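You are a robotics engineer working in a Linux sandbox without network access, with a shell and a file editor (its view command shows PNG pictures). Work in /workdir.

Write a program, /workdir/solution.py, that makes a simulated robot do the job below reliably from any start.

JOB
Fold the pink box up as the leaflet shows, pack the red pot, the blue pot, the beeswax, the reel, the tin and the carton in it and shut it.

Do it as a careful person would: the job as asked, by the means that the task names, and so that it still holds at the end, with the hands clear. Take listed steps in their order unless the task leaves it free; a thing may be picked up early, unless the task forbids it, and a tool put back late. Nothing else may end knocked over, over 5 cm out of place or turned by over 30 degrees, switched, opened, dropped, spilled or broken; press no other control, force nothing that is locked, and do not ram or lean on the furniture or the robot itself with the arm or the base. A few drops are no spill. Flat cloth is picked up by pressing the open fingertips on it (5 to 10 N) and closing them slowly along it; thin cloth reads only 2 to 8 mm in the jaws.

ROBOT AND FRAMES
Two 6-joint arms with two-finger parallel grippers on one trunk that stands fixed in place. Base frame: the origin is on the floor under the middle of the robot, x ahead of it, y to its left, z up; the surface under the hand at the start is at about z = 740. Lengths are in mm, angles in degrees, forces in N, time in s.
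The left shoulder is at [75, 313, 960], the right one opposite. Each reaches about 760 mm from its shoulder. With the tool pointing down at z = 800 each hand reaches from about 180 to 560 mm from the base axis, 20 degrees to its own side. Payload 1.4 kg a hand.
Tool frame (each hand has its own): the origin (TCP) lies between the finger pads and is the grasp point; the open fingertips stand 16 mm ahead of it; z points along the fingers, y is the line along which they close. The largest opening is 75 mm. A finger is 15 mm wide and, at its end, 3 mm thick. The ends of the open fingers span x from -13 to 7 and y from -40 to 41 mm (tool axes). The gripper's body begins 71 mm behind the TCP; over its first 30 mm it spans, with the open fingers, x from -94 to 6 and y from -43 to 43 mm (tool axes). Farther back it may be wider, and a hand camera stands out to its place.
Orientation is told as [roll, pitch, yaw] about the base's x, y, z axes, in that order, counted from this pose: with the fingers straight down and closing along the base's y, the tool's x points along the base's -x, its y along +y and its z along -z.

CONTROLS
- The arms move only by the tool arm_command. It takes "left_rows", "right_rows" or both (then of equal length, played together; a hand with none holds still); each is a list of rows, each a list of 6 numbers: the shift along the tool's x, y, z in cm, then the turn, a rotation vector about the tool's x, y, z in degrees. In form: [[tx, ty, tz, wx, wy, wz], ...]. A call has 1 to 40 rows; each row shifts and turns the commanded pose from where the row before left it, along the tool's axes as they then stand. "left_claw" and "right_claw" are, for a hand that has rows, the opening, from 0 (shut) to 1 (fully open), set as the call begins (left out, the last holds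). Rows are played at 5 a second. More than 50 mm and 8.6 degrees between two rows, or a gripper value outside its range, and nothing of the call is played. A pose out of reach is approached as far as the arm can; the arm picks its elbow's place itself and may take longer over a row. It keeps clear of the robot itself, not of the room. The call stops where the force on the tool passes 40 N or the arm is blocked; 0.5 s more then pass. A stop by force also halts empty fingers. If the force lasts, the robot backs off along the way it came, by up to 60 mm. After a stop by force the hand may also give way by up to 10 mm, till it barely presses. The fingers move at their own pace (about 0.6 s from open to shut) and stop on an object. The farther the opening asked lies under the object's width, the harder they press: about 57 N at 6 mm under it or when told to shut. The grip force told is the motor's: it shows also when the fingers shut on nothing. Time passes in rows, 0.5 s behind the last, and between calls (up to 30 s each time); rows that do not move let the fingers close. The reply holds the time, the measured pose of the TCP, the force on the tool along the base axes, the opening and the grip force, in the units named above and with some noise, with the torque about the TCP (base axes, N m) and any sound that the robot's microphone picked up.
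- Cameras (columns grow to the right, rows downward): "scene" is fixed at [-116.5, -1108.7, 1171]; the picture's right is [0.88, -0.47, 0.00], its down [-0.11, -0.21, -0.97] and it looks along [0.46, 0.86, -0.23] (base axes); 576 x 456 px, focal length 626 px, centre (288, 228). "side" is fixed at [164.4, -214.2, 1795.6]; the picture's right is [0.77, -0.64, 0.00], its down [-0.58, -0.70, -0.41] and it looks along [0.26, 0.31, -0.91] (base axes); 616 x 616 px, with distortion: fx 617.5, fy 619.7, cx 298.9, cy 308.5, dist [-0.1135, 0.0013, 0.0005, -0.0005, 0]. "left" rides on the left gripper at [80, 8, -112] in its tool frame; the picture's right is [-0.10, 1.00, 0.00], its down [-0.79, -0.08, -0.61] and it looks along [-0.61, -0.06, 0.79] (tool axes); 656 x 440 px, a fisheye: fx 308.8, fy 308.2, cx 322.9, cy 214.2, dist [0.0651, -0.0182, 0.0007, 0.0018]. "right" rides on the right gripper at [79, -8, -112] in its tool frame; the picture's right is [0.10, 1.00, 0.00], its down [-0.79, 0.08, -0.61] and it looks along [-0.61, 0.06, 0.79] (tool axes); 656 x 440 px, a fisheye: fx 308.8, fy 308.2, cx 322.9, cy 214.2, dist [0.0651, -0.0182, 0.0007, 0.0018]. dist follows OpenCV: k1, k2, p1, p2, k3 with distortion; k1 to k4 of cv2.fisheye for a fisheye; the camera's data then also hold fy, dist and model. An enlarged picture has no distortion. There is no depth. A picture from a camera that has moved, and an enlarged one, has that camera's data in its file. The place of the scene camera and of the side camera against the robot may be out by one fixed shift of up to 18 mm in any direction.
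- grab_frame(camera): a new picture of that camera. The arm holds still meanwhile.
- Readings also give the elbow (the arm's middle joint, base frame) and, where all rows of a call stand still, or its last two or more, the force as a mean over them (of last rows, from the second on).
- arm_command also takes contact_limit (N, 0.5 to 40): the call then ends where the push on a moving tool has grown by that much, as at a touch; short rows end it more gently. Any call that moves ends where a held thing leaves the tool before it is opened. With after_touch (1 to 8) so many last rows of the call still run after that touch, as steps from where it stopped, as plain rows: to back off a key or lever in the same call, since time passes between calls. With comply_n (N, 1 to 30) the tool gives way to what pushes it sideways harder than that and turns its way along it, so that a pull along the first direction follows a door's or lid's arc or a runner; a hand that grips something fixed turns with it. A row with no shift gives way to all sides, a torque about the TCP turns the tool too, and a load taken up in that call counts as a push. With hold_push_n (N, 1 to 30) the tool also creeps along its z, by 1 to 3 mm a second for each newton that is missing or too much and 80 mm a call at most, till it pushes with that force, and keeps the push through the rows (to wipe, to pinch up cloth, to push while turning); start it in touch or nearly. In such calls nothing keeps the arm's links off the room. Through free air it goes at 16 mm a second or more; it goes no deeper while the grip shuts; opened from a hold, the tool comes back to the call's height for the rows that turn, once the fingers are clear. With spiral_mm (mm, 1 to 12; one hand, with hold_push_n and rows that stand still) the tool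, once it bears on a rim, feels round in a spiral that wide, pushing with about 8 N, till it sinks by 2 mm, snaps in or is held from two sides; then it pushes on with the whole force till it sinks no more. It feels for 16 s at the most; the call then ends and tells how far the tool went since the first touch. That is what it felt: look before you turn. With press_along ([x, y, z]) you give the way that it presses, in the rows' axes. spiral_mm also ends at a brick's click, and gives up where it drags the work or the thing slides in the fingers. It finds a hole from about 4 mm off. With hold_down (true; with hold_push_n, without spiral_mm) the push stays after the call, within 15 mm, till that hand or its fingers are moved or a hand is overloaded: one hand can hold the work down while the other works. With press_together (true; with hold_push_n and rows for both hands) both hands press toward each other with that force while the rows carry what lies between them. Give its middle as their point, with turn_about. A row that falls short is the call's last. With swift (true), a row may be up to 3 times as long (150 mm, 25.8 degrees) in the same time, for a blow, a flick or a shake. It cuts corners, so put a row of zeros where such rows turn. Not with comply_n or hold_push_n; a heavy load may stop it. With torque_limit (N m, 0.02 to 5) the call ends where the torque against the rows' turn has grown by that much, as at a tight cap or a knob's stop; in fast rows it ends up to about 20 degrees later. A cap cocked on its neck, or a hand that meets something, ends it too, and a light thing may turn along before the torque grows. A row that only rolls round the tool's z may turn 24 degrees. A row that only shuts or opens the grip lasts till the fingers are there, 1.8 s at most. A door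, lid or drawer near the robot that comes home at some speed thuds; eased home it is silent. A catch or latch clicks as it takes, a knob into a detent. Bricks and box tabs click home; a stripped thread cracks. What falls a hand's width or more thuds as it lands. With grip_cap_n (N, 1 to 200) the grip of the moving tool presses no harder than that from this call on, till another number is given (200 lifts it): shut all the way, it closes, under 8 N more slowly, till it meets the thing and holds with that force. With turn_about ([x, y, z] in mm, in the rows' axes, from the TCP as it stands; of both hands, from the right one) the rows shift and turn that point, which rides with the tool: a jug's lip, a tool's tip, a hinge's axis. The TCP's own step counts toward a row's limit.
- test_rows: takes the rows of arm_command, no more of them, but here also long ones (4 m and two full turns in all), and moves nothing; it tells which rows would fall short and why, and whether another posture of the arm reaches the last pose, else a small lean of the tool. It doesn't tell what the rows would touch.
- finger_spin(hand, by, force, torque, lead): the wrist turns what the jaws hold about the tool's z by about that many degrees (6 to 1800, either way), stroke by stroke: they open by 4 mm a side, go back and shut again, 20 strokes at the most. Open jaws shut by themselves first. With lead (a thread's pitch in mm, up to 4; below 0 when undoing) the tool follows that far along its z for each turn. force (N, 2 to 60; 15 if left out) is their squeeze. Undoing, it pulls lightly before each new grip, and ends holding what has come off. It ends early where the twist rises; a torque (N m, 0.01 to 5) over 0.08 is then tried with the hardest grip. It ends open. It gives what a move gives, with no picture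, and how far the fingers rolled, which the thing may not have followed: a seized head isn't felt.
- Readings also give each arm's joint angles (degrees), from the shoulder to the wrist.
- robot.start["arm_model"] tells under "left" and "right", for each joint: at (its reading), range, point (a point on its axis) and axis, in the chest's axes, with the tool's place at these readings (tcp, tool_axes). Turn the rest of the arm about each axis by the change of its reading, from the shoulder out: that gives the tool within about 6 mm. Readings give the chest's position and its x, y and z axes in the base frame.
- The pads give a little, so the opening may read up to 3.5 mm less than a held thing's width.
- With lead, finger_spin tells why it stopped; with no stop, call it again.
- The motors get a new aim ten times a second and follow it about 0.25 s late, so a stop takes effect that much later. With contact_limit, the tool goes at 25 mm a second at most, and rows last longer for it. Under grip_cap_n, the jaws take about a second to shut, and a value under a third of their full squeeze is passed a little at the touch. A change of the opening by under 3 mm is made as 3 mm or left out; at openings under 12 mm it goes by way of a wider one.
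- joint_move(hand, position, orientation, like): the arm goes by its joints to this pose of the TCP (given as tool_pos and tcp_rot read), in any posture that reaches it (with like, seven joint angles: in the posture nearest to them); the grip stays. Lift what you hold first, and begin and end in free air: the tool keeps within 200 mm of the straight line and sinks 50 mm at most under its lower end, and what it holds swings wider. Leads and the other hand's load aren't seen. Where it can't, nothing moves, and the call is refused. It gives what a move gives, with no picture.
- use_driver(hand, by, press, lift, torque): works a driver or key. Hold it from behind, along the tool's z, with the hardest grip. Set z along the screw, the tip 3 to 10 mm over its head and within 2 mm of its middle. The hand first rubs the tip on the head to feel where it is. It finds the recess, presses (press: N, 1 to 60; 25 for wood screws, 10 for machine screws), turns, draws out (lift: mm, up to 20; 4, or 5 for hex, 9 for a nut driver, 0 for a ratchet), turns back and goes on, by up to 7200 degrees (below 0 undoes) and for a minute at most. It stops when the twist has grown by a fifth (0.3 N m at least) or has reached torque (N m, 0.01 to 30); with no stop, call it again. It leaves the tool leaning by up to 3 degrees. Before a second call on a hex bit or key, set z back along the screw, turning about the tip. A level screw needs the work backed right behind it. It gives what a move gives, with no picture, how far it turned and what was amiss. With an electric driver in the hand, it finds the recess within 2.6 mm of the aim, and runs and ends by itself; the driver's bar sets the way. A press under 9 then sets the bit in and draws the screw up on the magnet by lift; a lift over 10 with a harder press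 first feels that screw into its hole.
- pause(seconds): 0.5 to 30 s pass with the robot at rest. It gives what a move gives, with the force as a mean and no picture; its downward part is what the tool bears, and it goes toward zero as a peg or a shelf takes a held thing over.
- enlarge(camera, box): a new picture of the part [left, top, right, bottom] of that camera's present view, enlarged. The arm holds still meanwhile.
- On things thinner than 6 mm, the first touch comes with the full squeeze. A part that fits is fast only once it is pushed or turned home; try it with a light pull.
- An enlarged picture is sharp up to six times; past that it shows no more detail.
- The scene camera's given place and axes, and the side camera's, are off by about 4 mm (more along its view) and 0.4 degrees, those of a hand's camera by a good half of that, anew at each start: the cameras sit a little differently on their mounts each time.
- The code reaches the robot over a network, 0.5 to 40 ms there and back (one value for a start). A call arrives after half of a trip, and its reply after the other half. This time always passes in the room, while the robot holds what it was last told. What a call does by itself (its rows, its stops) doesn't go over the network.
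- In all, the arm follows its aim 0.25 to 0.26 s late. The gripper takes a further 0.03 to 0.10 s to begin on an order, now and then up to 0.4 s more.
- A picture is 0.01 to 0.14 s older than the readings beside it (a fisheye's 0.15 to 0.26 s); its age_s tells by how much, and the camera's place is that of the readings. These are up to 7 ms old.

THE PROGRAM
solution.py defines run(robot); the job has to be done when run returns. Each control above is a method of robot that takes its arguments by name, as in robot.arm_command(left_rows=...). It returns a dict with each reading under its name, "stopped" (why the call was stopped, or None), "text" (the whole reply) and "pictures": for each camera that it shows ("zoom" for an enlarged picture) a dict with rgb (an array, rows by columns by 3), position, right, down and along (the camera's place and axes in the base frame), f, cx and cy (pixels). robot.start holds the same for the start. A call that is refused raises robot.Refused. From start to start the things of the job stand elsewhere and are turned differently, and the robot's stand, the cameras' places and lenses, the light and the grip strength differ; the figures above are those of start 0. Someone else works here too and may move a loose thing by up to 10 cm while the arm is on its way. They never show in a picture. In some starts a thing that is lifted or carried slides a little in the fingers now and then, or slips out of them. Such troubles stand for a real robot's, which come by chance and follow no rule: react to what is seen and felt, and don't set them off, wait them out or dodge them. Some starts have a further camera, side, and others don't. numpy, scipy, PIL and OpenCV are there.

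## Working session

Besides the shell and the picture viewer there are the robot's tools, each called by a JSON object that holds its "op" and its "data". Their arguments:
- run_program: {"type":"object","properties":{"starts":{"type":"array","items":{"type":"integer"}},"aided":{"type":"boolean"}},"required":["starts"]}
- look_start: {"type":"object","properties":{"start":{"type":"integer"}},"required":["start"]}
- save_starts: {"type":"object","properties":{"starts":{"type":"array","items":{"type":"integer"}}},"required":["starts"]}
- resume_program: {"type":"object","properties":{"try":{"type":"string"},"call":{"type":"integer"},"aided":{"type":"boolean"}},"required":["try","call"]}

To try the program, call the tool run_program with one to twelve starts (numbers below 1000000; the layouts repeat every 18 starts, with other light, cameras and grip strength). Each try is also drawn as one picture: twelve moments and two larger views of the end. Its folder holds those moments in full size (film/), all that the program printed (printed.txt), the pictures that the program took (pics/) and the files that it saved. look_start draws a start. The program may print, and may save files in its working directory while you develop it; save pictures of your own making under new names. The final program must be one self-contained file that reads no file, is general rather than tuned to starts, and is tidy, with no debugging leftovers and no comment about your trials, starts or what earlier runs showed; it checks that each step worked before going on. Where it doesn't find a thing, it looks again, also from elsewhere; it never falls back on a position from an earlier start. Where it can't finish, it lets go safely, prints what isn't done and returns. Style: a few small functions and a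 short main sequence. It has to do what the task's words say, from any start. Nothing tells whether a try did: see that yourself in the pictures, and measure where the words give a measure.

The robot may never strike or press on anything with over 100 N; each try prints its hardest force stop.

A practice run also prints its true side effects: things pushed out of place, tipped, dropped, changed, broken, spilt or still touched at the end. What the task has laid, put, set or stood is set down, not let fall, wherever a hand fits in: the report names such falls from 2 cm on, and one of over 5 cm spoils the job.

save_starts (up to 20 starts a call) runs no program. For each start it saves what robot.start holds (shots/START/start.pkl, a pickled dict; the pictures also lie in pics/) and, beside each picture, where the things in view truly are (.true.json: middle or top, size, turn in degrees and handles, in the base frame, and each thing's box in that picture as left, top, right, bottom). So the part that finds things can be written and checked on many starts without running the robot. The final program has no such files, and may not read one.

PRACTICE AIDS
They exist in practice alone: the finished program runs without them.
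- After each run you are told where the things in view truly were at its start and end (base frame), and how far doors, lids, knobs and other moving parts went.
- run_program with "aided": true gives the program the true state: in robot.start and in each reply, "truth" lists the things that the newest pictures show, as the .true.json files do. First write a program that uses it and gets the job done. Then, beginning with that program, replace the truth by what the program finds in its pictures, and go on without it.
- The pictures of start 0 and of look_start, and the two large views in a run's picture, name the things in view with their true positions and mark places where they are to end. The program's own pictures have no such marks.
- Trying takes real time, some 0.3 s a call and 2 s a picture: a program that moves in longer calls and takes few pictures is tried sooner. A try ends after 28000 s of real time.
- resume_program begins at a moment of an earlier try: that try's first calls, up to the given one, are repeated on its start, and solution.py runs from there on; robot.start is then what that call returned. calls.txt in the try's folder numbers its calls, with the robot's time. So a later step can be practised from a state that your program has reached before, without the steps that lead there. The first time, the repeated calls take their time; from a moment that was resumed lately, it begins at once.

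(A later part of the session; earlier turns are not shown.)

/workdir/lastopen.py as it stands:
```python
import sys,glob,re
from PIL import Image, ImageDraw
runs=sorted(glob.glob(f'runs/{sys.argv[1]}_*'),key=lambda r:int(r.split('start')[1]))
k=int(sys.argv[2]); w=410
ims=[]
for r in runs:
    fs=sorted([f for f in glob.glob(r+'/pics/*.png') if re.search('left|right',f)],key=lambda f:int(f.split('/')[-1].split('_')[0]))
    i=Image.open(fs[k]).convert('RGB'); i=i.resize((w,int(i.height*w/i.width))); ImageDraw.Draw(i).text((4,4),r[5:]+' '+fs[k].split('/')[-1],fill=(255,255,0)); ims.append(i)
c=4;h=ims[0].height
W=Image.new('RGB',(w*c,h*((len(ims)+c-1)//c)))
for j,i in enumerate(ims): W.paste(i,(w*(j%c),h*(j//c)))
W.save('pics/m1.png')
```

{"op": "run_program", "data": {"starts": [90,91,92,93,94,95,96,97,98,99], "aided": true}}

```text
start 90: the program ran to its end; ended at 1421 s after 738 calls; force stops 0; side effects: none; picture: runs/096_start90/film.png
truly, at the start (base frame, mm): pink box middle [386.0, -24.0, 741.0], turned 5.0 degrees; red pot middle [537.0, 235.0, 751.0], turned -177.0 degrees; pink box inside top [386.0, -22.0, 743.0], turned 5.0 degrees; blue pot middle [512.0, 352.0, 751.0], turned 20.0 degrees; beeswax middle [591.0, -194.0, 749.0], turned 19.0 degrees; reel middle [608.0, 58.0, 750.0], turned 126.0 degrees; tin middle [535.0, 51.0, 749.0], turned -180.0 degrees; carton middle [607.0, -77.0, 750.0], turned 64.0 degrees; pink box lid flap middle [360.0, 277.0, 741.0], turned to 0.0 degrees (shut 90.0, open 0.0); pink box left front ear middle [295.0, -139.0, 741.0], turned to -0.0 degrees (shut 90.0, open 0.0); pink box lid middle [368.0, 182.0, 741.0], turned to 0.0 degrees (shut 90.0, open 0.0); pink box left side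 middle [286.0, -32.0, 741.0], turned to -0.0 degrees (shut 90.0, open 0.0); pink box front wall middle [395.0, -129.0, 741.0], turned to -0.0 degrees (shut 90.0, open 0.0); pink box wall top middle [398.0, -156.0, 741.0], turned to -0.0 degrees (shut 90.0, open 0.0); pink box left lid wing middle [278.0, 177.0, 741.0], turned to 0.0 degrees (shut 90.0, open 0.0); pink box right lid wing middle [458.0, 193.0, 741.0], turned to 0.0 degrees (shut 90.0, open 0.0)
truly, at the end (base frame, mm): pink box middle [403.0, -32.0, 741.0], turned -2.0 degrees; red pot middle [439.0, 17.0, 754.0], turned 169.0 degrees; pink box inside top [403.0, -30.0, 743.0], turned -2.0 degrees; beeswax middle [373.0, -23.0, 752.0], turned 97.0 degrees; reel middle [429.0, -26.0, 753.0], turned 141.0 degrees; tin middle [440.0, -68.0, 752.0], turned -130.0 degrees; carton middle [377.0, -67.0, 753.0], turned 178.0 degrees; pink box lid middle [403.0, -25.0, 786.0], turned to 94.8 degrees (shut 90.0, open 0.0); pink box left lid wing middle [332.0, -24.0, 768.0], turned to 93.4 degrees (shut 90.0, open 0.0); pink box wall top middle [399.0, -110.0, 790.0], turned to 86.9 degrees (shut 90.0, open 0.0); pink box left side middle [326.0, -28.0, 766.0], turned to 90.0 degrees (shut 90.0, open 0.0); pink box left back ear middle [356.0, 49.0, 765.0], turned to 90.0 degrees (shut 90.0, open 0.0); pink box left front ear middle [352.0, -108.0, 766.0], turned to 89.6 degrees (shut 90.0, open 0.0); pink box inner wall middle [400.0, -106.0, 766.0], turned to 92.3 degrees (shut 90.0, open 0.0); pink box lid flap middle [400.0, -102.0, 763.0], turned to 84.9 degrees (shut 90.0, open 0.0); pink box back wall middle [406.0, 51.0, 766.0], turned to 87.6 degrees (shut 90.0, open 0.0)
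truly, parts that move: pink box lid flap turns from 90 (shut) to 0 (open) degrees: 0 at the start, 0 to 115.4 on the way, 84.9 at the end; pink box left front ear turns from 90 (shut) to 0 (open) degrees: -0 at the start, -77.8 to 172.1 on the way, 89.6 at the end; pink box lid turns from 90 (shut) to 0 (open) degrees: 0 at the start, -0.7 to 94.8 on the way, 94.8 at the end; pink box left side turns from 90 (shut) to 0 (open) degrees: -0 at the start, -0 to 161 on the way, 90 at the end; pink box front wall turns from 90 (shut) to 0 (open) degrees: -0 at the start, -0.3 to 90.6 on the way, 89.4 at the end; pink box wall top turns from 90 (shut) to 0 (open) degrees: -0 at the start, -1.7 to 97.8 on the way, 86.9 at the end; pink box left lid wing turns from 90 (shut) to 0 (open) degrees: 0 at the start, 0 to 172 on the way, 93.4 at the end; pink box right lid wing turns from 90 (shut) to 0 (open) degrees: 0 at the start, 0 to 172 on the way, 95.5 at the end

start 91: the program ran to its end; ended at 1320 s after 695 calls; force stops 0; side effects: none; picture: runs/096_start91/film.png
truly, at the start (base frame, mm): pink box middle [385.0, -34.0, 741.0], turned -15.0 degrees; red pot middle [639.0, 81.0, 751.0], turned -147.0 degrees; pink box inside top [386.0, -32.0, 743.0], turned -15.0 degrees; blue pot middle [632.0, -15.0, 751.0], turned 95.0 degrees; beeswax middle [605.0, -109.0, 749.0], turned 114.0 degrees; reel middle [597.0, 172.0, 750.0], turned -11.0 degrees; tin middle [530.0, -170.0, 749.0], turned 162.0 degrees; carton middle [640.0, -225.0, 750.0], turned 173.0 degrees; pink box left back ear middle [316.0, 94.0, 741.0], turned to 0.0 degrees (shut 90.0, open 0.0); pink box left side middle [288.0, -8.0, 741.0], turned to -0.0 degrees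 (shut 90.0, open 0.0); pink box back wall middle [413.0, 68.0, 741.0], turned to -0.0 degrees (shut 90.0, open 0.0); pink box left lid wing middle [352.0, 192.0, 741.0], turned to 0.0 degrees (shut 90.0, open 0.0); pink box lid middle [439.0, 165.0, 741.0], turned to 0.0 degrees (shut 90.0, open 0.0); pink box left front ear middle [260.0, -111.0, 741.0], turned to -0.0 degrees (shut 90.0, open 0.0); pink box wall top middle [351.0, -162.0, 741.0], turned to -0.0 degrees (shut 90.0, open 0.0); pink box inner wall middle [344.0, -188.0, 741.0], turned to 0.0 degrees (shut 90.0, open 0.0)
truly, at the end (base frame, mm): pink box middle [375.0, -35.0, 741.0], turned -7.0 degrees; red pot middle [412.0, 12.0, 754.0], turned -149.0 degrees; pink box inside top [375.0, -33.0, 743.0], turned -7.0 degrees; blue pot middle [354.0, 20.0, 754.0], turned 150.0 degrees; beeswax middle [346.0, -22.0, 752.0], turned 176.0 degrees; reel middle [402.0, -28.0, 753.0], turned -55.0 degrees; tin middle [408.0, -76.0, 752.0], turned -132.0 degrees; carton middle [349.0, -61.0, 753.0], turned 173.0 degrees; pink box lid middle [376.0, -28.0, 786.0], turned to 94.9 degrees (shut 90.0, open 0.0); pink box left lid wing middle [306.0, -22.0, 768.0], turned to 96.2 degrees (shut 90.0, open 0.0); pink box wall top middle [365.0, -113.0, 790.0], turned to 87.7 degrees (shut 90.0, open 0.0); pink box left side middle [299.0, -25.0, 766.0], turned to 89.8 degrees (shut 90.0, open 0.0); pink box left back ear middle [335.0, 49.0, 766.0], turned to 89.7 degrees (shut 90.0, open 0.0); pink box left front ear middle [318.0, -107.0, 766.0], turned to 89.6 degrees (shut 90.0, open 0.0); pink box inner wall middle [366.0, -109.0, 766.0], turned to 91.5 degrees (shut 90.0, open 0.0); pink box lid flap middle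 [366.0, -104.0, 763.0], turned to 84.8 degrees (shut 90.0, open 0.0)
truly, parts that move: pink box left back ear turns from 90 (shut) to 0 (open) degrees: 0 at the start, -76.4 to 172.1 on the way, 89.7 at the end; pink box left side turns from 90 (shut) to 0 (open) degrees: -0 at the start, -0 to 160.7 on the way, 89.8 at the end; pink box back wall turns from 90 (shut) to 0 (open) degrees: -0 at the start, -0.5 to 90.6 on the way, 90.5 at the end; pink box left lid wing turns from 90 (shut) to 0 (open) degrees: 0 at the start, 0 to 172 on the way, 96.2 at the end; pink box lid turns from 90 (shut) to 0 (open) degrees: 0 at the start, -0.7 to 94.9 on the way, 94.9 at the end; pink box left front ear turns from 90 (shut) to 0 (open) degrees: -0 at the start, -76.5 to 172.1 on the way, 89.6 at the end; pink box wall top turns from 90 (shut) to 0 (open) degrees: -0 at the start, -0 to 97.5 on the way, 87.7 at the end; pink box inner wall turns from 90 (shut) to 0 (open) degrees: 0 at the start, 0 to 110.3 on the way, 91.5 at the end

start 92: the program ran to its end; ended at 1386 s after 712 calls; force stops 1, the hardest at 40 N; side effects: none; picture: runs/096_start92/film.png
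truly, at the start (base frame, mm): pink box middle [446.0, -51.0, 741.0], turned -13.0 degrees; red pot middle [702.0, 137.0, 751.0], turned 158.0 degrees; pink box inside top [446.0, -49.0, 743.0], turned -13.0 degrees; blue pot middle [625.0, -87.0, 751.0], turned 131.0 degrees; beeswax middle [581.0, -231.0, 749.0], turned 137.0 degrees; reel middle [727.0, -65.0, 750.0], turned 64.0 degrees; tin middle [650.0, -266.0, 749.0], turned -176.0 degrees; carton middle [575.0, -318.0, 750.0], turned 4.0 degrees; purple t-shirt middle [497.0, 569.0, 765.0], its own corners (two of the hem, then the upper outer ends) [[430.0, 567.0, 742.0], [496.0, 544.0, 767.0], [474.0, 649.0, 741.0], [476.0, 491.0, 741.0]], the middle of its top edge [567.0, 641.0, 741.0], 20% lying open; teal peg bar middle [486.0, -628.0, 753.0], turned -87.0 degrees; pink box left lid wing middle [405.0, 174.0, 741.0], turned to 0.0 degrees (shut 90.0, open 0.0); pink box lid flap middle [514.0, 243.0, 741.0], turned to 0.0 degrees (shut 90.0, open 0.0); pink peg bar middle [536.0, -632.0, 753.0], turned 88.0 degrees; pink box inner wall middle [409.0, -207.0, 741.0], turned to 0.0 degrees (shut 90.0, open 0.0); pink box lid middle [493.0, 150.0, 741.0], turned to 0.0 degrees (shut 90.0, open 0.0); pink box wall top middle [416.0, -181.0, 741.0], turned to -0.0 degrees (shut 90.0, open 0.0)
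truly, at the end (base frame, mm): pink box middle [387.0, -34.0, 741.0], turned -2.0 degrees; red pot middle [420.0, 18.0, 754.0], turned 154.0 degrees; pink box inside top [387.0, -32.0, 743.0], turned -2.0 degrees; blue pot middle [360.0, 17.0, 754.0], turned -162.0 degrees; beeswax middle [356.0, -21.0, 752.0], turned -123.0 degrees; reel middle [412.0, -24.0, 753.0], turned 149.0 degrees; tin middle [422.0, -68.0, 752.0], turned -93.0 degrees; carton middle [363.0, -60.0, 753.0], turned 176.0 degrees; pink box lid middle [387.0, -27.0, 786.0], turned to 94.8 degrees (shut 90.0, open 0.0); pink box left lid wing middle [316.0, -26.0, 768.0], turned to 93.3 degrees (shut 90.0, open 0.0); pink box left side middle [310.0, -31.0, 766.0], turned to 89.8 degrees (shut 90.0, open 0.0); pink box wall top middle [384.0, -112.0, 790.0], turned to 87.8 degrees (shut 90.0, open 0.0); pink box left back ear middle [341.0, 46.0, 766.0], turned to 90.1 degrees (shut 90.0, open 0.0); pink box left front ear middle [336.0, -110.0, 766.0], turned to 89.6 degrees (shut 90.0, open 0.0); pink box inner wall middle [384.0, -108.0, 766.0], turned to 91.4 degrees (shut 90.0, open 0.0); pink box back wall middle [390.0, 49.0, 766.0], turned to 87.6 degrees (shut 90.0, open 0.0)
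truly, parts that move: pink box left lid wing turns from 90 (shut) to 0 (open) degrees: 0 at the start, 0 to 172 on the way, 93.3 at the end; pink box lid flap turns from 90 (shut) to 0 (open) degrees: 0 at the start, 0 to 112 on the way, 84.9 at the end; pink box inner wall turns from 90 (shut) to 0 (open) degrees: 0 at the start, 0 to 104.3 on the way, 91.4 at the end; pink box lid turns from 90 (shut) to 0 (open) degrees: 0 at the start, -0.6 to 94.8 on the way, 94.8 at the end; pink box wall top turns from 90 (shut) to 0 (open) degrees: -0 at the start, -0.9 to 97.4 on the way, 87.8 at the end; pink box left front ear turns from 90 (shut) to 0 (open) degrees: -0 at the start, -75.4 to 172.1 on the way, 89.6 at the end; pink box left back ear turns from 90 (shut) to 0 (open) degrees: 0 at the start, -75.3 to 172.1 on the way, 90.1 at the end; pink box left side turns from 90 (shut) to 0 (open) degrees: -0 at the start, -0 to 160.6 on the way, 89.8 at the end

start 93: the program ran to its end; ended at 1369 s after 720 calls; force stops 1, the hardest at 40 N; side effects: none; picture: runs/096_start93/film.png
truly, at the start (base frame, mm): pink box middle [401.0, 26.0, 741.0], turned 29.0 degrees; red pot middle [600.0, 360.0, 751.0], turned -87.0 degrees; pink box inside top [400.0, 27.0, 743.0], turned 29.0 degrees; blue pot middle [676.0, 117.0, 751.0], turned 113.0 degrees; beeswax middle [611.0, -129.0, 749.0], turned -129.0 degrees; reel middle [589.0, 82.0, 750.0], turned 80.0 degrees; tin middle [605.0, 296.0, 749.0], turned 70.0 degrees; carton middle [639.0, -10.0, 750.0], turned -139.0 degrees; pink box right lid wing middle [379.0, 253.0, 741.0], turned to 0.0 degrees (shut 90.0, open 0.0); pink box left front ear middle [364.0, -117.0, 741.0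], turned to -0.0 degrees (shut 90.0, open 0.0); pink box left side middle [312.0, -23.0, 741.0], turned to -0.0 degrees (shut 90.0, open 0.0); pink box lid middle [301.0, 206.0, 741.0], turned to -0.0 degrees (shut 90.0, open 0.0); pink box right back ear middle [438.0, 166.0, 741.0], turned to 0.0 degrees (shut 90.0, open 0.0); pink box lid flap middle [255.0, 290.0, 741.0], turned to 0.0 degrees (shut 90.0, open 0.0); pink box front wall middle [451.0, -67.0, 741.0], turned to -0.0 degrees (shut 90.0, open 0.0); pink box wall top middle [465.0, -91.0, 741.0], turned to -0.0 degrees (shut 90.0, open 0.0)
truly, at the end (base frame, mm): pink box middle [389.0, -39.0, 741.0], turned -5.0 degrees; red pot middle [427.0, 9.0, 754.0], turned -87.0 degrees; pink box inside top [389.0, -37.0, 743.0], turned -5.0 degrees; blue pot middle [369.0, 15.0, 754.0], turned 116.0 degrees; beeswax middle [361.0, -27.0, 752.0], turned -63.0 degrees; reel middle [417.0, -32.0, 753.0], turned 77.0 degrees; tin middle [425.0, -73.0, 752.0], turned -19.0 degrees; carton middle [365.0, -67.0, 753.0], turned -6.0 degrees; pink box lid middle [390.0, -32.0, 786.0], turned to 94.8 degrees (shut 90.0, open 0.0); pink box left lid wing middle [320.0, -27.0, 768.0], turned to 95.9 degrees (shut 90.0, open 0.0); pink box wall top middle [382.0, -117.0, 790.0], turned to 88.2 degrees (shut 90.0, open 0.0); pink box left side middle [313.0, -31.0, 766.0], turned to 90.0 degrees (shut 90.0, open 0.0); pink box left back ear middle [348.0, 44.0, 765.0], turned to 89.4 degrees (shut 90.0, open 0.0); pink box left front ear middle [335.0, -112.0, 765.0], turned to 89.6 degrees (shut 90.0, open 0.0); pink box inner wall middle [382.0, -113.0, 766.0], turned to 91.0 degrees (shut 90.0, open 0.0); pink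 box lid flap middle [383.0, -109.0, 764.0], turned to 84.8 degrees (shut 90.0, open 0.0)
truly, parts that move: pink box right lid wing turns from 90 (shut) to 0 (open) degrees: 0 at the start, 0 to 172 on the way, 94.1 at the end; pink box left front ear turns from 90 (shut) to 0 (open) degrees: -0 at the start, -76.5 to 172.1 on the way, 89.6 at the end; pink box left side turns from 90 (shut) to 0 (open) degrees: -0 at the start, -0 to 160.8 on the way, 90 at the end; pink box lid turns from 90 (shut) to 0 (open) degrees: -0 at the start, -0.7 to 94.9 on the way, 94.8 at the end; pink box right back ear turns from 90 (shut) to 0 (open) degrees: 0 at the start, -33.2 to 172.1 on the way, 89.9 at the end; pink box lid flap turns from 90 (shut) to 0 (open) degrees: 0 at the start, 0 to 113.2 on the way, 84.8 at the end; pink box front wall turns from 90 (shut) to 0 (open) degrees: -0 at the start, -0.2 to 90.6 on the way, 89.4 at the end; pink box wall top turns from 90 (shut) to 0 (open) degrees: -0 at the start, -0 to 97.9 on the way, 88.2 at the end

start 94: the program ran to its end; ended at 1291 s after 684 calls; force stops 0; side effects: none; picture: runs/096_start94/film.png
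truly, at the start (base frame, mm): pink box middle [369.0, -75.0, 741.0], turned -10.0 degrees; red pot middle [560.0, 60.0, 751.0], turned -143.0 degrees; pink box inside top [369.0, -74.0, 743.0], turned -10.0 degrees; blue pot middle [561.0, -37.0, 751.0], turned -4.0 degrees; beeswax middle [541.0, -313.0, 749.0], turned 22.0 degrees; reel middle [577.0, 238.0, 750.0], turned 22.0 degrees; tin middle [576.0, -145.0, 749.0], turned -73.0 degrees; carton middle [666.0, -89.0, 750.0], turned -138.0 degrees; pink box wall top middle [346.0, -207.0, 741.0], turned to -0.0 degrees (shut 90.0, open 0.0); pink box inner wall middle [341.0, -233.0, 741.0], turned to 0.0 degrees (shut 90.0, open 0.0); pink box front wall middle [351.0, -180.0, 741.0], turned to -0.0 degrees (shut 90.0, open 0.0); pink box left front ear middle [251.0, -164.0, 741.0], turned to -0.0 degrees (shut 90.0, open 0.0); pink box right front ear middle [450.0, -199.0, 741.0], turned to -0.0 degrees (shut 90.0, open 0.0); pink box left lid wing middle [316.0, 146.0, 741.0], turned to 0.0 degrees (shut 90.0, open 0.0); pink box left side middle [270.0, -58.0, 741.0], turned to -0.0 degrees (shut 90.0, open 0.0); pink box left back ear middle [288.0, 45.0, 741.0], turned to 0.0 degrees (shut 90.0, open 0.0)
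truly, at the end (base frame, mm): pink box middle [381.0, -32.0, 741.0], turned -8.0 degrees; red pot middle [420.0, 16.0, 754.0], turned -143.0 degrees; pink box inside top [381.0, -30.0, 743.0], turned -8.0 degrees; blue pot middle [359.0, 20.0, 754.0], turned 52.0 degrees; beeswax middle [352.0, -19.0, 752.0], turned 110.0 degrees; reel middle [406.0, -30.0, 753.0], turned 1.0 degrees; tin middle [413.0, -71.0, 752.0], turned -7.0 degrees; carton middle [353.0, -57.0, 753.0], turned -8.0 degrees; pink box lid middle [382.0, -25.0, 786.0], turned to 94.8 degrees (shut 90.0, open 0.0); pink box left lid wing middle [312.0, -17.0, 768.0], turned to 95.6 degrees (shut 90.0, open 0.0); pink box left side middle [305.0, -21.0, 766.0], turned to 89.6 degrees (shut 90.0, open 0.0); pink box wall top middle [370.0, -109.0, 790.0], turned to 86.9 degrees (shut 90.0, open 0.0); pink box left back ear middle [343.0, 53.0, 766.0], turned to 89.9 degrees (shut 90.0, open 0.0); pink box left front ear middle [323.0, -103.0, 766.0], turned to 89.6 degrees (shut 90.0, open 0.0); pink box back wall middle [392.0, 50.0, 766.0], turned to 87.7 degrees (shut 90.0, open 0.0); pink box inner wall middle [371.0, -106.0, 766.0], turned to 92.2 degrees (shut 90.0, open 0.0)
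truly, parts that move: pink box wall top turns from 90 (shut) to 0 (open) degrees: -0 at the start, -1.1 to 97.3 on the way, 86.9 at the end; pink box inner wall turns from 90 (shut) to 0 (open) degrees: 0 at the start, 0 to 111.4 on the way, 92.2 at the end; pink box front wall turns from 90 (shut) to 0 (open) degrees: -0 at the start, -0.3 to 90.5 on the way, 89.4 at the end; pink box left front ear turns from 90 (shut) to 0 (open) degrees: -0 at the start, -77.4 to 172.1 on the way, 89.6 at the end; pink box right front ear turns from 90 (shut) to 0 (open) degrees: -0 at the start, -36.6 to 172.1 on the way, 89.6 at the end; pink box left lid wing turns from 90 (shut) to 0 (open) degrees: 0 at the start, 0 to 172 on the way, 95.6 at the end; pink box left side turns from 90 (shut) to 0 (open) degrees: -0 at the start, -0 to 160.9 on the way, 89.6 at the end; pink box left back ear turns from 90 (shut) to 0 (open) degrees: 0 at the start, -77.4 to 172.1 on the way, 89.9 at the end

start 95: the program ran to its end; ended at 1459 s after 779 calls; force stops 0; side effects: none; picture: runs/096_start95/film.png
truly, at the start (base frame, mm): pink box middle [372.0, 26.0, 741.0], turned -12.0 degrees; red pot middle [597.0, 183.0, 751.0], turned -40.0 degrees; pink box inside top [372.0, 28.0, 743.0], turned -12.0 degrees; blue pot middle [603.0, 39.0, 751.0], turned 51.0 degrees; beeswax middle [510.0, -207.0, 749.0], turned 157.0 degrees; reel middle [564.0, 111.0, 750.0], turned 7.0 degrees; tin middle [611.0, -105.0, 749.0], turned -166.0 degrees; carton middle [537.0, -111.0, 750.0], turned -169.0 degrees; teal peg bar middle [386.0, -528.0, 753.0], turned -87.0 degrees; pink peg bar middle [436.0, -532.0, 753.0], turned 88.0 degrees; purple t-shirt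 middle [397.0, 669.0, 765.0], its own corners (two of the hem, then the upper outer ends) [[330.0, 667.0, 742.0], [396.0, 644.0, 767.0], [374.0, 749.0, 741.0], [376.0, 591.0, 741.0]], the middle of its top edge [467.0, 742.0, 741.0], 20% lying open; pink peg bar middle [486.0, -528.0, 753.0], turned -89.0 degrees; yellow peg bar middle [536.0, -532.0, 753.0], turned -87.0 degrees; pink box lid flap middle [433.0, 322.0, 741.0], turned to 0.0 degrees (shut 90.0, open 0.0); teal peg bar middle [586.0, -528.0, 753.0], turned -92.0 degrees; pink box left lid wing middle [326.0, 250.0, 741.0], turned to 0.0 degrees (shut 90.0, open 0.0)
truly, at the end (base frame, mm): pink box middle [379.0, -39.0, 741.0], turned -10.0 degrees; red pot middle [421.0, 9.0, 754.0], turned -123.0 degrees; pink box inside top [379.0, -37.0, 743.0], turned -10.0 degrees; blue pot middle [361.0, 17.0, 754.0], turned 6.0 degrees; beeswax middle [350.0, -21.0, 752.0], turned -135.0 degrees; reel middle [405.0, -34.0, 753.0], turned 44.0 degrees; tin middle [409.0, -78.0, 752.0], turned -105.0 degrees; carton middle [350.0, -62.0, 753.0], turned -12.0 degrees; pink box lid middle [380.0, -32.0, 786.0], turned to 94.9 degrees (shut 90.0, open 0.0); pink box left lid wing middle [311.0, -21.0, 768.0], turned to 95.8 degrees (shut 90.0, open 0.0); pink box left side middle [303.0, -25.0, 766.0], turned to 89.6 degrees (shut 90.0, open 0.0); pink box wall top middle [364.0, -116.0, 790.0], turned to 87.9 degrees (shut 90.0, open 0.0); pink box left back ear middle [344.0, 47.0, 766.0], turned to 89.5 degrees (shut 90.0, open 0.0); pink box left front ear middle [318.0, -107.0, 766.0], turned to 89.6 degrees (shut 90.0, open 0.0); pink box back wall middle [394.0, 43.0, 766.0], turned to 87.6 degrees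 (shut 90.0, open 0.0); pink box inner wall middle [365.0, -112.0, 766.0], turned to 91.2 degrees (shut 90.0, open 0.0)
truly, parts that move: pink box lid flap turns from 90 (shut) to 0 (open) degrees: 0 at the start, 0 to 113.1 on the way, 84.8 at the end; pink box left lid wing turns from 90 (shut) to 0 (open) degrees: 0 at the start, 0 to 172 on the way, 95.8 at the end; pink box left back ear turns from 90 (shut) to 0 (open) degrees: 0 at the start, -71.6 to 172.1 on the way, 89.5 at the end; pink box wall top turns from 90 (shut) to 0 (open) degrees: -0 at the start, -0.6 to 97.7 on the way, 87.9 at the end; pink box inner wall turns from 90 (shut) to 0 (open) degrees: 0 at the start, 0 to 101.5 on the way, 91.2 at the end; pink box front wall turns from 90 (shut) to 0 (open) degrees: -0 at the start, -0.3 to 90.6 on the way, 89.4 at the end; pink box left front ear turns from 90 (shut) to 0 (open) degrees: -0 at the start, -71.6 to 172.1 on the way, 89.6 at the end; pink box back wall turns from 90 (shut) to 0 (open) degrees: -0 at the start, -0.4 to 90.6 on the way, 87.6 at the end

start 96: the program ran to its end; ended at 1251 s after 664 calls; force stops 0; side effects: none; picture: runs/096_start96/film.png
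truly, at the start (base frame, mm): pink box middle [391.0, -122.0, 741.0], turned 20.0 degrees; red pot middle [603.0, -155.0, 751.0], turned -132.0 degrees; pink box inside top [390.0, -120.0, 743.0], turned 20.0 degrees; blue pot middle [656.0, -3.0, 751.0], turned -93.0 degrees; beeswax middle [564.0, -310.0, 749.0], turned 87.0 degrees; reel middle [617.0, 156.0, 750.0], turned 88.0 degrees; tin middle [617.0, -226.0, 749.0], turned 75.0 degrees; carton middle [563.0, -53.0, 750.0], turned -70.0 degrees; pink box lid middle [321.0, 72.0, 741.0], turned to 0.0 degrees (shut 90.0, open 0.0); pink box left front ear middle [333.0, -257.0, 741.0], turned to -0.0 degrees (shut 90.0, open 0.0); pink box left side middle [296.0, -156.0, 741.0], turned to -0.0 degrees (shut 90.0, open 0.0); pink box right lid wing middle [405.0, 106.0, 741.0], turned to 0.0 degrees (shut 90.0, open 0.0); pink box left lid wing middle [234.0, 44.0, 741.0], turned to 0.0 degrees (shut 90.0, open 0.0); pink box back wall middle [355.0, -22.0, 741.0], turned to -0.0 degrees (shut 90.0, open 0.0); pink box lid flap middle [288.0, 162.0, 741.0], turned to 0.0 degrees (shut 90.0, open 0.0); pink box front wall middle [427.0, -221.0, 741.0], turned to -0.0 degrees (shut 90.0, open 0.0)
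truly, at the end (base frame, mm): pink box middle [389.0, -40.0, 741.0], turned -6.0 degrees; red pot middle [426.0, 6.0, 754.0], turned -63.0 degrees; pink box inside top [389.0, -38.0, 743.0], turned -6.0 degrees; blue pot middle [363.0, 16.0, 754.0], turned -69.0 degrees; beeswax middle [359.0, -28.0, 752.0], turned 173.0 degrees; reel middle [415.0, -35.0, 753.0], turned 76.0 degrees; tin middle [423.0, -83.0, 752.0], turned 152.0 degrees; carton middle [363.0, -72.0, 753.0], turned -4.0 degrees; pink box lid middle [389.0, -33.0, 787.0], turned to 94.5 degrees (shut 90.0, open 0.0); pink box left lid wing middle [319.0, -29.0, 768.0], turned to 96.3 degrees (shut 90.0, open 0.0); pink box wall top middle [381.0, -118.0, 790.0], turned to 87.4 degrees (shut 90.0, open 0.0); pink box left side middle [312.0, -33.0, 766.0], turned to 89.6 degrees (shut 90.0, open 0.0); pink box left back ear middle [347.0, 43.0, 766.0], turned to 89.7 degrees (shut 90.0, open 0.0); pink box left front ear middle [334.0, -113.0, 766.0], turned to 89.6 degrees (shut 90.0, open 0.0); pink box inner wall middle [381.0, -114.0, 766.0], turned to 91.8 degrees (shut 90.0, open 0.0); pink box lid flap middle [382.0, -110.0, 764.0], turned to 85.2 degrees (shut 90.0, open 0.0)
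truly, parts that move: pink box lid turns from 90 (shut) to 0 (open) degrees: 0 at the start, -0.7 to 94.5 on the way, 94.5 at the end; pink box left front ear turns from 90 (shut) to 0 (open) degrees: -0 at the start, -74.4 to 172.1 on the way, 89.6 at the end; pink box left side turns from 90 (shut) to 0 (open) degrees: -0 at the start, -0 to 160.4 on the way, 89.6 at the end; pink box right lid wing turns from 90 (shut) to 0 (open) degrees: 0 at the start, 0 to 172 on the way, 94.9 at the end; pink box left lid wing turns from 90 (shut) to 0 (open) degrees: 0 at the start, 0 to 172 on the way, 96.3 at the end; pink box back wall turns from 90 (shut) to 0 (open) degrees: -0 at the start, -0.3 to 90.6 on the way, 90.5 at the end; pink box lid flap turns from 90 (shut) to 0 (open) degrees: 0 at the start, 0 to 110.2 on the way, 85.2 at the end; pink box front wall turns from 90 (shut) to 0 (open) degrees: -0 at the start, -0.3 to 90.6 on the way, 89.4 at the end

start 97: the program ran to its end; ended at 1518 s after 795 calls; force stops 2, the hardest at 40 N; side effects: none; picture: runs/096_start97/film.png
truly, at the start (base frame, mm): pink box middle [412.0, -73.0, 741.0], turned 14.0 degrees; red pot middle [551.0, 137.0, 751.0], turned 111.0 degrees; pink box inside top [412.0, -72.0, 743.0], turned 14.0 degrees; blue pot middle [646.0, 150.0, 751.0], turned 173.0 degrees; beeswax middle [608.0, -199.0, 749.0], turned 101.0 degrees; reel middle [554.0, 213.0, 750.0], turned -159.0 degrees; tin middle [645.0, -263.0, 749.0], turned -57.0 degrees; carton middle [617.0, -20.0, 750.0], turned -153.0 degrees; pink box left front ear middle [339.0, -201.0, 741.0], turned to -0.0 degrees (shut 90.0, open 0.0); purple t-shirt middle [447.0, 569.0, 765.0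], its own corners (two of the hem, then the upper outer ends) [[380.0, 567.0, 742.0], [446.0, 544.0, 767.0], [424.0, 649.0, 741.0], [426.0, 491.0, 741.0]], the middle of its top edge [517.0, 641.0, 741.0], 20% lying open; pink box front wall middle [437.0, -176.0, 741.0], turned to -0.0 degrees (shut 90.0, open 0.0); pink box wall top middle [443.0, -203.0, 741.0], turned to -0.0 degrees (shut 90.0, open 0.0); pink box left side middle [314.0, -97.0, 741.0], turned to -0.0 degrees (shut 90.0, open 0.0); pink box inner wall middle [450.0, -229.0, 741.0], turned to 0.0 degrees (shut 90.0, open 0.0); pink box right front ear middle [535.0, -154.0, 741.0], turned to -0.0 degrees (shut 90.0, open 0.0); pink box left back ear middle [290.0, 5.0, 741.0], turned to 0.0 degrees (shut 90.0, open 0.0)
truly, at the end (base frame, mm): pink box middle [403.0, -39.0, 741.0], turned 0.0 degrees; red pot middle [436.0, 12.0, 754.0], turned 116.0 degrees; pink box inside top [403.0, -37.0, 743.0], turned 0.0 degrees; blue pot middle [373.0, 16.0, 754.0], turned 168.0 degrees; beeswax middle [374.0, -30.0, 752.0], turned -179.0 degrees; reel middle [430.0, -32.0, 753.0], turned -169.0 degrees; tin middle [440.0, -76.0, 752.0], turned 30.0 degrees; carton middle [378.0, -69.0, 753.0], turned 180.0 degrees; pink box lid middle [403.0, -32.0, 786.0], turned to 94.8 degrees (shut 90.0, open 0.0); pink box left lid wing middle [332.0, -35.0, 768.0], turned to 92.9 degrees (shut 90.0, open 0.0); pink box left side middle [326.0, -40.0, 766.0], turned to 89.7 degrees (shut 90.0, open 0.0); pink box wall top middle [404.0, -118.0, 790.0], turned to 85.5 degrees (shut 90.0, open 0.0); pink box left back ear middle [353.0, 39.0, 766.0], turned to 90.1 degrees (shut 90.0, open 0.0); pink box left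 front ear middle [356.0, -118.0, 766.0], turned to 89.6 degrees (shut 90.0, open 0.0); pink box inner wall middle [404.0, -114.0, 766.0], turned to 93.6 degrees (shut 90.0, open 0.0); pink box lid flap middle [404.0, -109.0, 764.0], turned to 84.9 degrees (shut 90.0, open 0.0)
truly, parts that move: pink box left front ear turns from 90 (shut) to 0 (open) degrees: -0 at the start, -71.3 to 172.1 on the way, 89.6 at the end; pink box front wall turns from 90 (shut) to 0 (open) degrees: -0 at the start, -0.3 to 90.6 on the way, 89.4 at the end; pink box wall top turns from 90 (shut) to 0 (open) degrees: -0 at the start, -0.6 to 96.9 on the way, 85.5 at the end; pink box left side turns from 90 (shut) to 0 (open) degrees: -0 at the start, -0 to 159.8 on the way, 89.7 at the end; pink box inner wall turns from 90 (shut) to 0 (open) degrees: 0 at the start, 0 to 106.8 on the way, 93.6 at the end; pink box right front ear turns from 90 (shut) to 0 (open) degrees: -0 at the start, -37.9 to 172.1 on the way, 89.6 at the end; pink box left back ear turns from 90 (shut) to 0 (open) degrees: 0 at the start, -71.3 to 172.1 on the way, 90.1 at the end; pink box left lid wing turns from 90 (shut) to 0 (open) degrees: 0 at the start, 0 to 172 on the way, 92.9 at the end

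start 98: the program ran to its end; ended at 1385 s after 734 calls; force stops 0; side effects: none; picture: runs/096_start98/film.png
truly, at the start (base frame, mm): pink box middle [324.0, 175.0, 741.0], turned 8.0 degrees; red pot middle [560.0, 324.0, 751.0], turned 172.0 degrees; pink box inside top [324.0, 177.0, 743.0], turned 8.0 degrees; blue pot middle [518.0, -55.0, 751.0], turned -170.0 degrees; beeswax middle [541.0, -195.0, 749.0], turned 87.0 degrees; reel middle [422.0, -47.0, 750.0], turned 11.0 degrees; tin middle [593.0, 135.0, 749.0], turned 139.0 degrees; carton middle [611.0, -126.0, 750.0], turned 103.0 degrees; teal peg bar middle [386.0, -528.0, 753.0], turned -87.0 degrees; pink box right side middle [424.0, 189.0, 741.0], turned to -0.0 degrees (shut 90.0, open 0.0); pink box back wall middle [309.0, 280.0, 741.0], turned to -0.0 degrees (shut 90.0, open 0.0); pink peg bar middle [436.0, -532.0, 753.0], turned 88.0 degrees; pink box right back ear middle [409.0, 293.0, 741.0], turned to 0.0 degrees (shut 90.0, open 0.0); pink peg bar middle [486.0, -528.0, 753.0], turned -89.0 degrees; pink box left side middle [224.0, 162.0, 741.0], turned to -0.0 degrees (shut 90.0, open 0.0); pink box front wall middle [338.0, 71.0, 741.0], turned to -0.0 degrees (shut 90.0, open 0.0)
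truly, at the end (base frame, mm): pink box middle [382.0, -32.0, 741.0], turned -7.0 degrees; red pot middle [420.0, 15.0, 754.0], turned 174.0 degrees; pink box inside top [382.0, -30.0, 743.0], turned -7.0 degrees; blue pot middle [361.0, 20.0, 754.0], turned -115.0 degrees; beeswax middle [354.0, -21.0, 752.0], turned 168.0 degrees; reel middle [411.0, -26.0, 753.0], turned 63.0 degrees; tin middle [417.0, -69.0, 752.0], turned 124.0 degrees; carton middle [356.0, -61.0, 753.0], turned 174.0 degrees; pink box lid middle [383.0, -25.0, 786.0], turned to 94.9 degrees (shut 90.0, open 0.0); pink box left lid wing middle [313.0, -19.0, 768.0], turned to 96.0 degrees (shut 90.0, open 0.0); pink box wall top middle [373.0, -110.0, 790.0], turned to 85.8 degrees (shut 90.0, open 0.0); pink box left side middle [306.0, -23.0, 766.0], turned to 89.6 degrees (shut 90.0, open 0.0); pink box left back ear middle [342.0, 52.0, 766.0], turned to 89.7 degrees (shut 90.0, open 0.0); pink box left front ear middle [326.0, -104.0, 766.0], turned to 89.6 degrees (shut 90.0, open 0.0); pink box inner wall middle [373.0, -106.0, 766.0], turned to 93.3 degrees (shut 90.0, open 0.0); pink box lid flap middle [374.0, -102.0, 763.0], turned to 84.9 degrees (shut 90.0, open 0.0)
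truly, parts that move: pink box right side turns from 90 (shut) to 0 (open) degrees: -0 at the start, -0 to 148.6 on the way, 89 at the end; pink box back wall turns from 90 (shut) to 0 (open) degrees: -0 at the start, -0.9 to 90.6 on the way, 90.6 at the end; pink box right back ear turns from 90 (shut) to 0 (open) degrees: 0 at the start, -30.9 to 172.1 on the way, 92.6 at the end; pink box left side turns from 90 (shut) to 0 (open) degrees: -0 at the start, -0 to 158.4 on the way, 89.6 at the end; pink box front wall turns from 90 (shut) to 0 (open) degrees: -0 at the start, -0.3 to 90.6 on the way, 89.4 at the end; pink box inner wall turns from 90 (shut) to 0 (open) degrees: 0 at the start, 0 to 111.5 on the way, 93.3 at the end; pink box wall top turns from 90 (shut) to 0 (open) degrees: -0 at the start, -0.6 to 97 on the way, 85.8 at the end; pink box left front ear turns from 90 (shut) to 0 (open) degrees: -0 at the start, -66.2 to 172.1 on the way, 89.6 at the end

start 99: the program ran to its end; ended at 1310 s after 697 calls; force stops 0; side effects: none; picture: runs/096_start99/film.png
truly, at the start (base frame, mm): pink box middle [319.0, -103.0, 741.0], turned -27.0 degrees; red pot middle [523.0, 231.0, 751.0], turned -126.0 degrees; pink box inside top [319.0, -102.0, 743.0], turned -27.0 degrees; blue pot middle [585.0, 121.0, 751.0], turned 155.0 degrees; beeswax middle [546.0, -232.0, 749.0], turned -90.0 degrees; reel middle [559.0, -3.0, 750.0], turned 125.0 degrees; tin middle [618.0, -243.0, 749.0], turned -37.0 degrees; carton middle [573.0, -173.0, 750.0], turned 151.0 degrees; pink box right front ear middle [360.0, -245.0, 741.0], turned to -0.0 degrees (shut 90.0, open 0.0); pink box left lid wing middle [332.0, 124.0, 741.0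], turned to 0.0 degrees (shut 90.0, open 0.0); pink box left back ear middle [276.0, 36.0, 741.0], turned to 0.0 degrees (shut 90.0, open 0.0); pink box lid middle [411.0, 81.0, 741.0], turned to 0.0 degrees (shut 90.0, open 0.0); pink box front wall middle [271.0, -198.0, 741.0], turned to -0.0 degrees (shut 90.0, open 0.0); pink box wall top middle [259.0, -222.0, 741.0], turned to -0.0 degrees (shut 90.0, open 0.0); pink box back wall middle [366.0, -9.0, 741.0], turned to -0.0 degrees (shut 90.0, open 0.0); pink box inner wall middle [247.0, -246.0, 741.0], turned to 0.0 degrees (shut 90.0, open 0.0)
truly, at the end (base frame, mm): pink box middle [384.0, -34.0, 741.0], turned -9.0 degrees; red pot middle [423.0, 14.0, 754.0], turned -112.0 degrees; pink box inside top [384.0, -32.0, 743.0], turned -9.0 degrees; blue pot middle [363.0, 21.0, 754.0], turned 104.0 degrees; beeswax middle [353.0, -19.0, 752.0], turned -13.0 degrees; reel middle [408.0, -31.0, 753.0], turned 170.0 degrees; tin middle [414.0, -73.0, 752.0], turned 38.0 degrees; carton middle [355.0, -59.0, 753.0], turned 171.0 degrees; pink box lid middle [385.0, -27.0, 786.0], turned to 94.8 degrees (shut 90.0, open 0.0); pink box left lid wing middle [315.0, -19.0, 768.0], turned to 95.7 degrees (shut 90.0, open 0.0); pink box left side middle [308.0, -23.0, 766.0], turned to 89.6 degrees (shut 90.0, open 0.0); pink box wall top middle [372.0, -112.0, 790.0], turned to 86.3 degrees (shut 90.0, open 0.0); pink box left back ear middle [346.0, 51.0, 766.0], turned to 90.1 degrees (shut 90.0, open 0.0); pink box left front ear middle [325.0, -104.0, 766.0], turned to 89.6 degrees (shut 90.0, open 0.0); pink box inner wall middle [372.0, -108.0, 766.0], turned to 92.8 degrees (shut 90.0, open 0.0); pink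 box lid flap middle [373.0, -103.0, 763.0], turned to 84.9 degrees (shut 90.0, open 0.0)
truly, parts that move: pink box right front ear turns from 90 (shut) to 0 (open) degrees: -0 at the start, -35.8 to 172.1 on the way, 89.6 at the end; pink box left lid wing turns from 90 (shut) to 0 (open) degrees: 0 at the start, 0 to 172 on the way, 95.7 at the end; pink box left back ear turns from 90 (shut) to 0 (open) degrees: 0 at the start, -72.4 to 172.1 on the way, 90.1 at the end; pink box lid turns from 90 (shut) to 0 (open) degrees: 0 at the start, -0.7 to 94.8 on the way, 94.8 at the end; pink box front wall turns from 90 (shut) to 0 (open) degrees: -0 at the start, -0.3 to 90.6 on the way, 89.4 at the end; pink box wall top turns from 90 (shut) to 0 (open) degrees: -0 at the start, -1.7 to 97.7 on the way, 86.3 at the end; pink box back wall turns from 90 (shut) to 0 (open) degrees: -0 at the start, -0.7 to 90.6 on the way, 90.5 at the end; pink box inner wall turns from 90 (shut) to 0 (open) degrees: 0 at the start, 0 to 112.2 on the way, 92.8 at the end
```

```bash
cd /workdir; cp -r dev dev_bak_096; for r in runs/096_start*; do echo "== $r"; awk '/CHECKPOINT gathered/{f=1} /CHECKPOINT edges/{f=0} f' $r/log.txt | grep "^tipped\|^upright\|^hold\|^lifted\|back=.*/\|FAILED\|look failed\|stop: .*force" | sed -E 's/ (l|r) \([^|]*\|/ |/; s/wrong=//; s/look [0-9]+ t=[0-9]+//' | tr '\n' ';' | tr -s ' ' | cut -c1-520; echo; done; grep -B2 -A1 "force on the tool" runs/096_start*/log.txt | cut -c14-200; python3 lastopen.py 096 -3
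```

```text
== runs/096_start90
 0.022 (388,-39,-1) (391,-41,741,-1,0) back=1.6/0 lid=-2.1/-0;tipped | [392, -51, 773, -1] ;upright | [395, -38, 743, -2] lid=19.9; 0.018 (393,-36,-1) (395,-38,741,-2,0) back=37.1/0 lid=3.0/20;hold | [395, -31, 771, -2] back=21.0 lid=-0.1;lifted | [398, -33, 742, -3] back=34.7 lid=4.6; 0.018 (396,-31,-2) (398,-33,741,-3,0) back=32.1/32 lid=3.3/5;

== runs/096_start91
 0.030 (375,-40,-3) (373,-37,741,-2,0) back=4.6/0 lid=-4.7/-0;tipped | [374, -47, 774, -2] ;upright | [376, -35, 743, -2] back=90.6 lid=21.3; 0.026 (377,-38,-2) (376,-36,741,-2,0) back=34.9/91 lid=3.8/21;hold | [376, -29, 772, -3] back=22.0 lid=-0.1;lifted | [370, -32, 742, -8] back=34.2 lid=5.2; 0.030 (371,-35,-8) (370,-32,741,-8,0) back=36.2/33 lid=3.1/5;

== runs/096_start92
 0.035 (382,-38,-0) (379,-41,741,0,0) back=3.3/0 lid=-4.1/-0;tipped | [379, -51, 773, -1] ;upright | [382, -40, 743, -1] lid=20.3; 0.026 (385,-36,-0) (382,-40,741,-1,0) back=37.0/0 lid=2.0/20;hold | [382, -33, 772, -1] back=22.0 lid=-0.0;lifted | [382, -35, 742, -2] back=34.8 lid=5.0; 0.024 (384,-31,-2) (382,-35,741,-2,0) back=31.6/31 lid=4.3/5;

== runs/096_start93
 0.028 (397,-37,2) (392,-40,741,1,0) back=5.5/-0 lid=-5.4/0;tipped | [393, -49, 774, 2] ;upright | [395, -38, 743, 1] lid=20.9; 0.022 (400,-35,1) (395,-38,741,1,0) back=36.2/-0 lid=2.8/21;hold | [394, -30, 772, 0] back=21.9 lid=-0.1;lifted | [386, -33, 742, -6] back=34.8 lid=4.8; 0.028 (390,-30,-6) (386,-33,741,-6,0) back=37.1/33 lid=3.3/5;

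== runs/096_start94
 0.029 (384,-41,-0) (376,-40,741,0,0) back=2.8/0 lid=-3.7/-0;tipped | [377, -46, 774, 0] ;upright | [381, -35, 743, -1] lid=21.5; 0.022 (390,-37,-1) (381,-35,741,-1,0) back=35.8/0 lid=3.9/22;hold | [381, -27, 773, -1] back=22.7 lid=-0.0;lifted | [376, -27, 742, -7] back=34.8 lid=5.3; 0.023 (384,-28,-7) (376,-27,741,-7,0) back=31.6/31 lid=3.9/5;

== runs/096_start95
 0.025 (373,-38,-2) (380,-42,741,-3,0) back=2.4/0 lid=-2.7/-0;tipped | [381, -54, 773, -2] ;upright | [385, -42, 743, -3] lid=20.2; 0.021 (377,-37,-2) (385,-42,741,-3,0) back=38.2/0 lid=10.4/20;hold | [385, -34, 771, -4] back=21.2 lid=-0.1;lifted | [378, -38, 742, -10] back=35.9 lid=4.4; 0.026 (369,-33,-10) (378,-38,741,-10,0) back=29.1/32 lid=7.0/4;

== runs/096_start96
 0.026 (389,-43,1) (390,-45,741,1,0) back=2.8/0 lid=-3.1/-0;tipped | [390, -53, 774, 1] ;upright | [392, -42, 743, 1] lid=20.1; 0.020 (391,-40,1) (392,-43,741,1,0) back=35.6/0 lid=3.5/20;hold | [392, -36, 771, 0] back=21.0 lid=-0.0;lifted | [385, -38, 742, -6] back=35.1 lid=4.4; 0.022 (384,-35,-5) (385,-38,741,-6,0) back=32.2/32 lid=3.0/4;

== runs/096_start97
 0.021 (387,-40,1) (399,-40,741,2,0) back=0.6/0 lid=-1.0/-0;tipped | [398, -48, 774, 2] ;upright | [401, -38, 743, 1] lid=16.5; 0.015 (389,-39,2) (401,-38,741,1,0) back=19.8/0 lid=24.9/16;upright | [402, -40, 742, 1] ; 0.015 (390,-41,1) (402,-40,741,1,0) back=85.0/0 lid=-10.0/16;hold | [401, -33, 772, 1] back=22.3 lid=-0.1;lifted | [402, -35, 742, 2] back=35.5 flap=58.5 lid=2.1; 0.022 (389,-35,1) (402,-35,741,2,0) back=35.0/33 lid=0.0/2;

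== runs/096_start98
 0.023 (388,-37,1) (381,-37,741,1,0) back=1.3/0 lid=-1.7/-0;tipped | [382, -45, 774, 1] ;upright | [385, -34, 743, 1] lid=18.2; 0.019 (392,-34,1) (385,-34,741,1,0) back=35.5/0 lid=3.6/18;hold | [384, -28, 771, 0] back=21.2 bear+=90.1 lid=-0.0;lifted | [376, -28, 742, -7] back=36.3 lid=3.7; 0.021 (383,-28,-7) (376,-28,741,-7,0) back=33.6/32 lid=1.3/4;

== runs/096_start99
 0.027 (372,-35,-2) (383,-33,741,-2,0) back=2.4/0 lid=-3.3/-0;tipped | [384, -42, 773, -2] ;upright | [386, -31, 743, -2] lid=19.9; 0.023 (375,-33,-2) (386,-31,741,-2,0) back=38.2/0 lid=1.8/20;hold | [386, -25, 771, -2] back=21.1 lid=-0.0;lifted | [379, -31, 742, -8] back=35.0 lid=4.3; 0.027 (367,-34,-8) (379,-31,741,-8,0) back=38.5/33 lid=-2.4/4;

t92/log.txt-   look 47 t=552 wrong=0.012 (380,-36,-0) (379,-40,741,0,0) front=-2.0/0 roll=12.9/11
t92/log.txt-edge r (-0,-162,30) d(-0,-15,0) e(-22,-4,-11) F(-1,8,-7) o74 | [379, -41, 741, 0] inner=11.8 top=-0.8
t92/log.txt:   stop: stopped in row 3 (right hand): the force on the tool passed its limit  []
t92/log.txt-front r (-6,-150,31) d(0,-0,0) e(0,0,0) F(1,-0,1) o74 | [379, -41, 741, 0] 

t93/log.txt-low r (-0,-72,16) d(-0,0,0) e(13,2,-3) F(2,1,-4) o22 | [389, -41, 741, 1] inner=61.0
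t93/log.txt-squeeze r (-1,-80,20) d(-1,-2,-10) e(4,-1,1) F(-3,-2,6) o8 | [389, -41, 741, 1] inner=109.6 top=70.5
t93/log.txt:   stop: stopped in row 14 (right hand): the force on the tool passed its limit []
t93/log.txt-stroke r (-0,-80,3) d(1,-0,-0) e(0,-2,-0) F(-0,-1,0) o9 | [388, -41, 741, 1] inner=96.4 top=84.1

t97/log.txt-low r (-3,-76,18) d(0,0,-0) e(1,-0,-1) F(-1,-1,-0) o20 | [399, -40, 741, 2] inner=84.7 top=79.4
t97/log.txt-squeeze r (-1,-80,28) d(-1,-2,-2) e(-1,7,-0) F(-5,-1,1) o9 | [399, -40, 741, 2] front=90.2 inner=106.8 top=73.5
t97/log.txt:   stop: stopped in row 14 (right hand): the force on the tool passed its limit []
t97/log.txt-stroke r (-2,-81,3) d(0,0,-0) e(-0,-1,0) F(1,0,-1) o9 | [399, -40, 741, 2] inner=96.6 top=83.9

t97/log.txt-   red pot 0.93 [424.09  12.34] 0 was [421.09  15.34] (array([422. ,  12.5, 754. ]), 117.0, 0)
t97/log.txt-   blue pot 0.83 [ 335.55 -291.58] 0 was [ 335.05 -290.58] (array([ 333. , -291.3,  751. ]), 124.0, 0)
t97/log.txt:   stop: stopped in row 7 (right hand): the force on the tool passed its limit  []
t97/log.txt-took blue pot right -223 25 r (-64,-252,4) d(0,0,0) e(0,0,0) F(1,-0,-2) o58 | [402, -35, 741, 2] 
```

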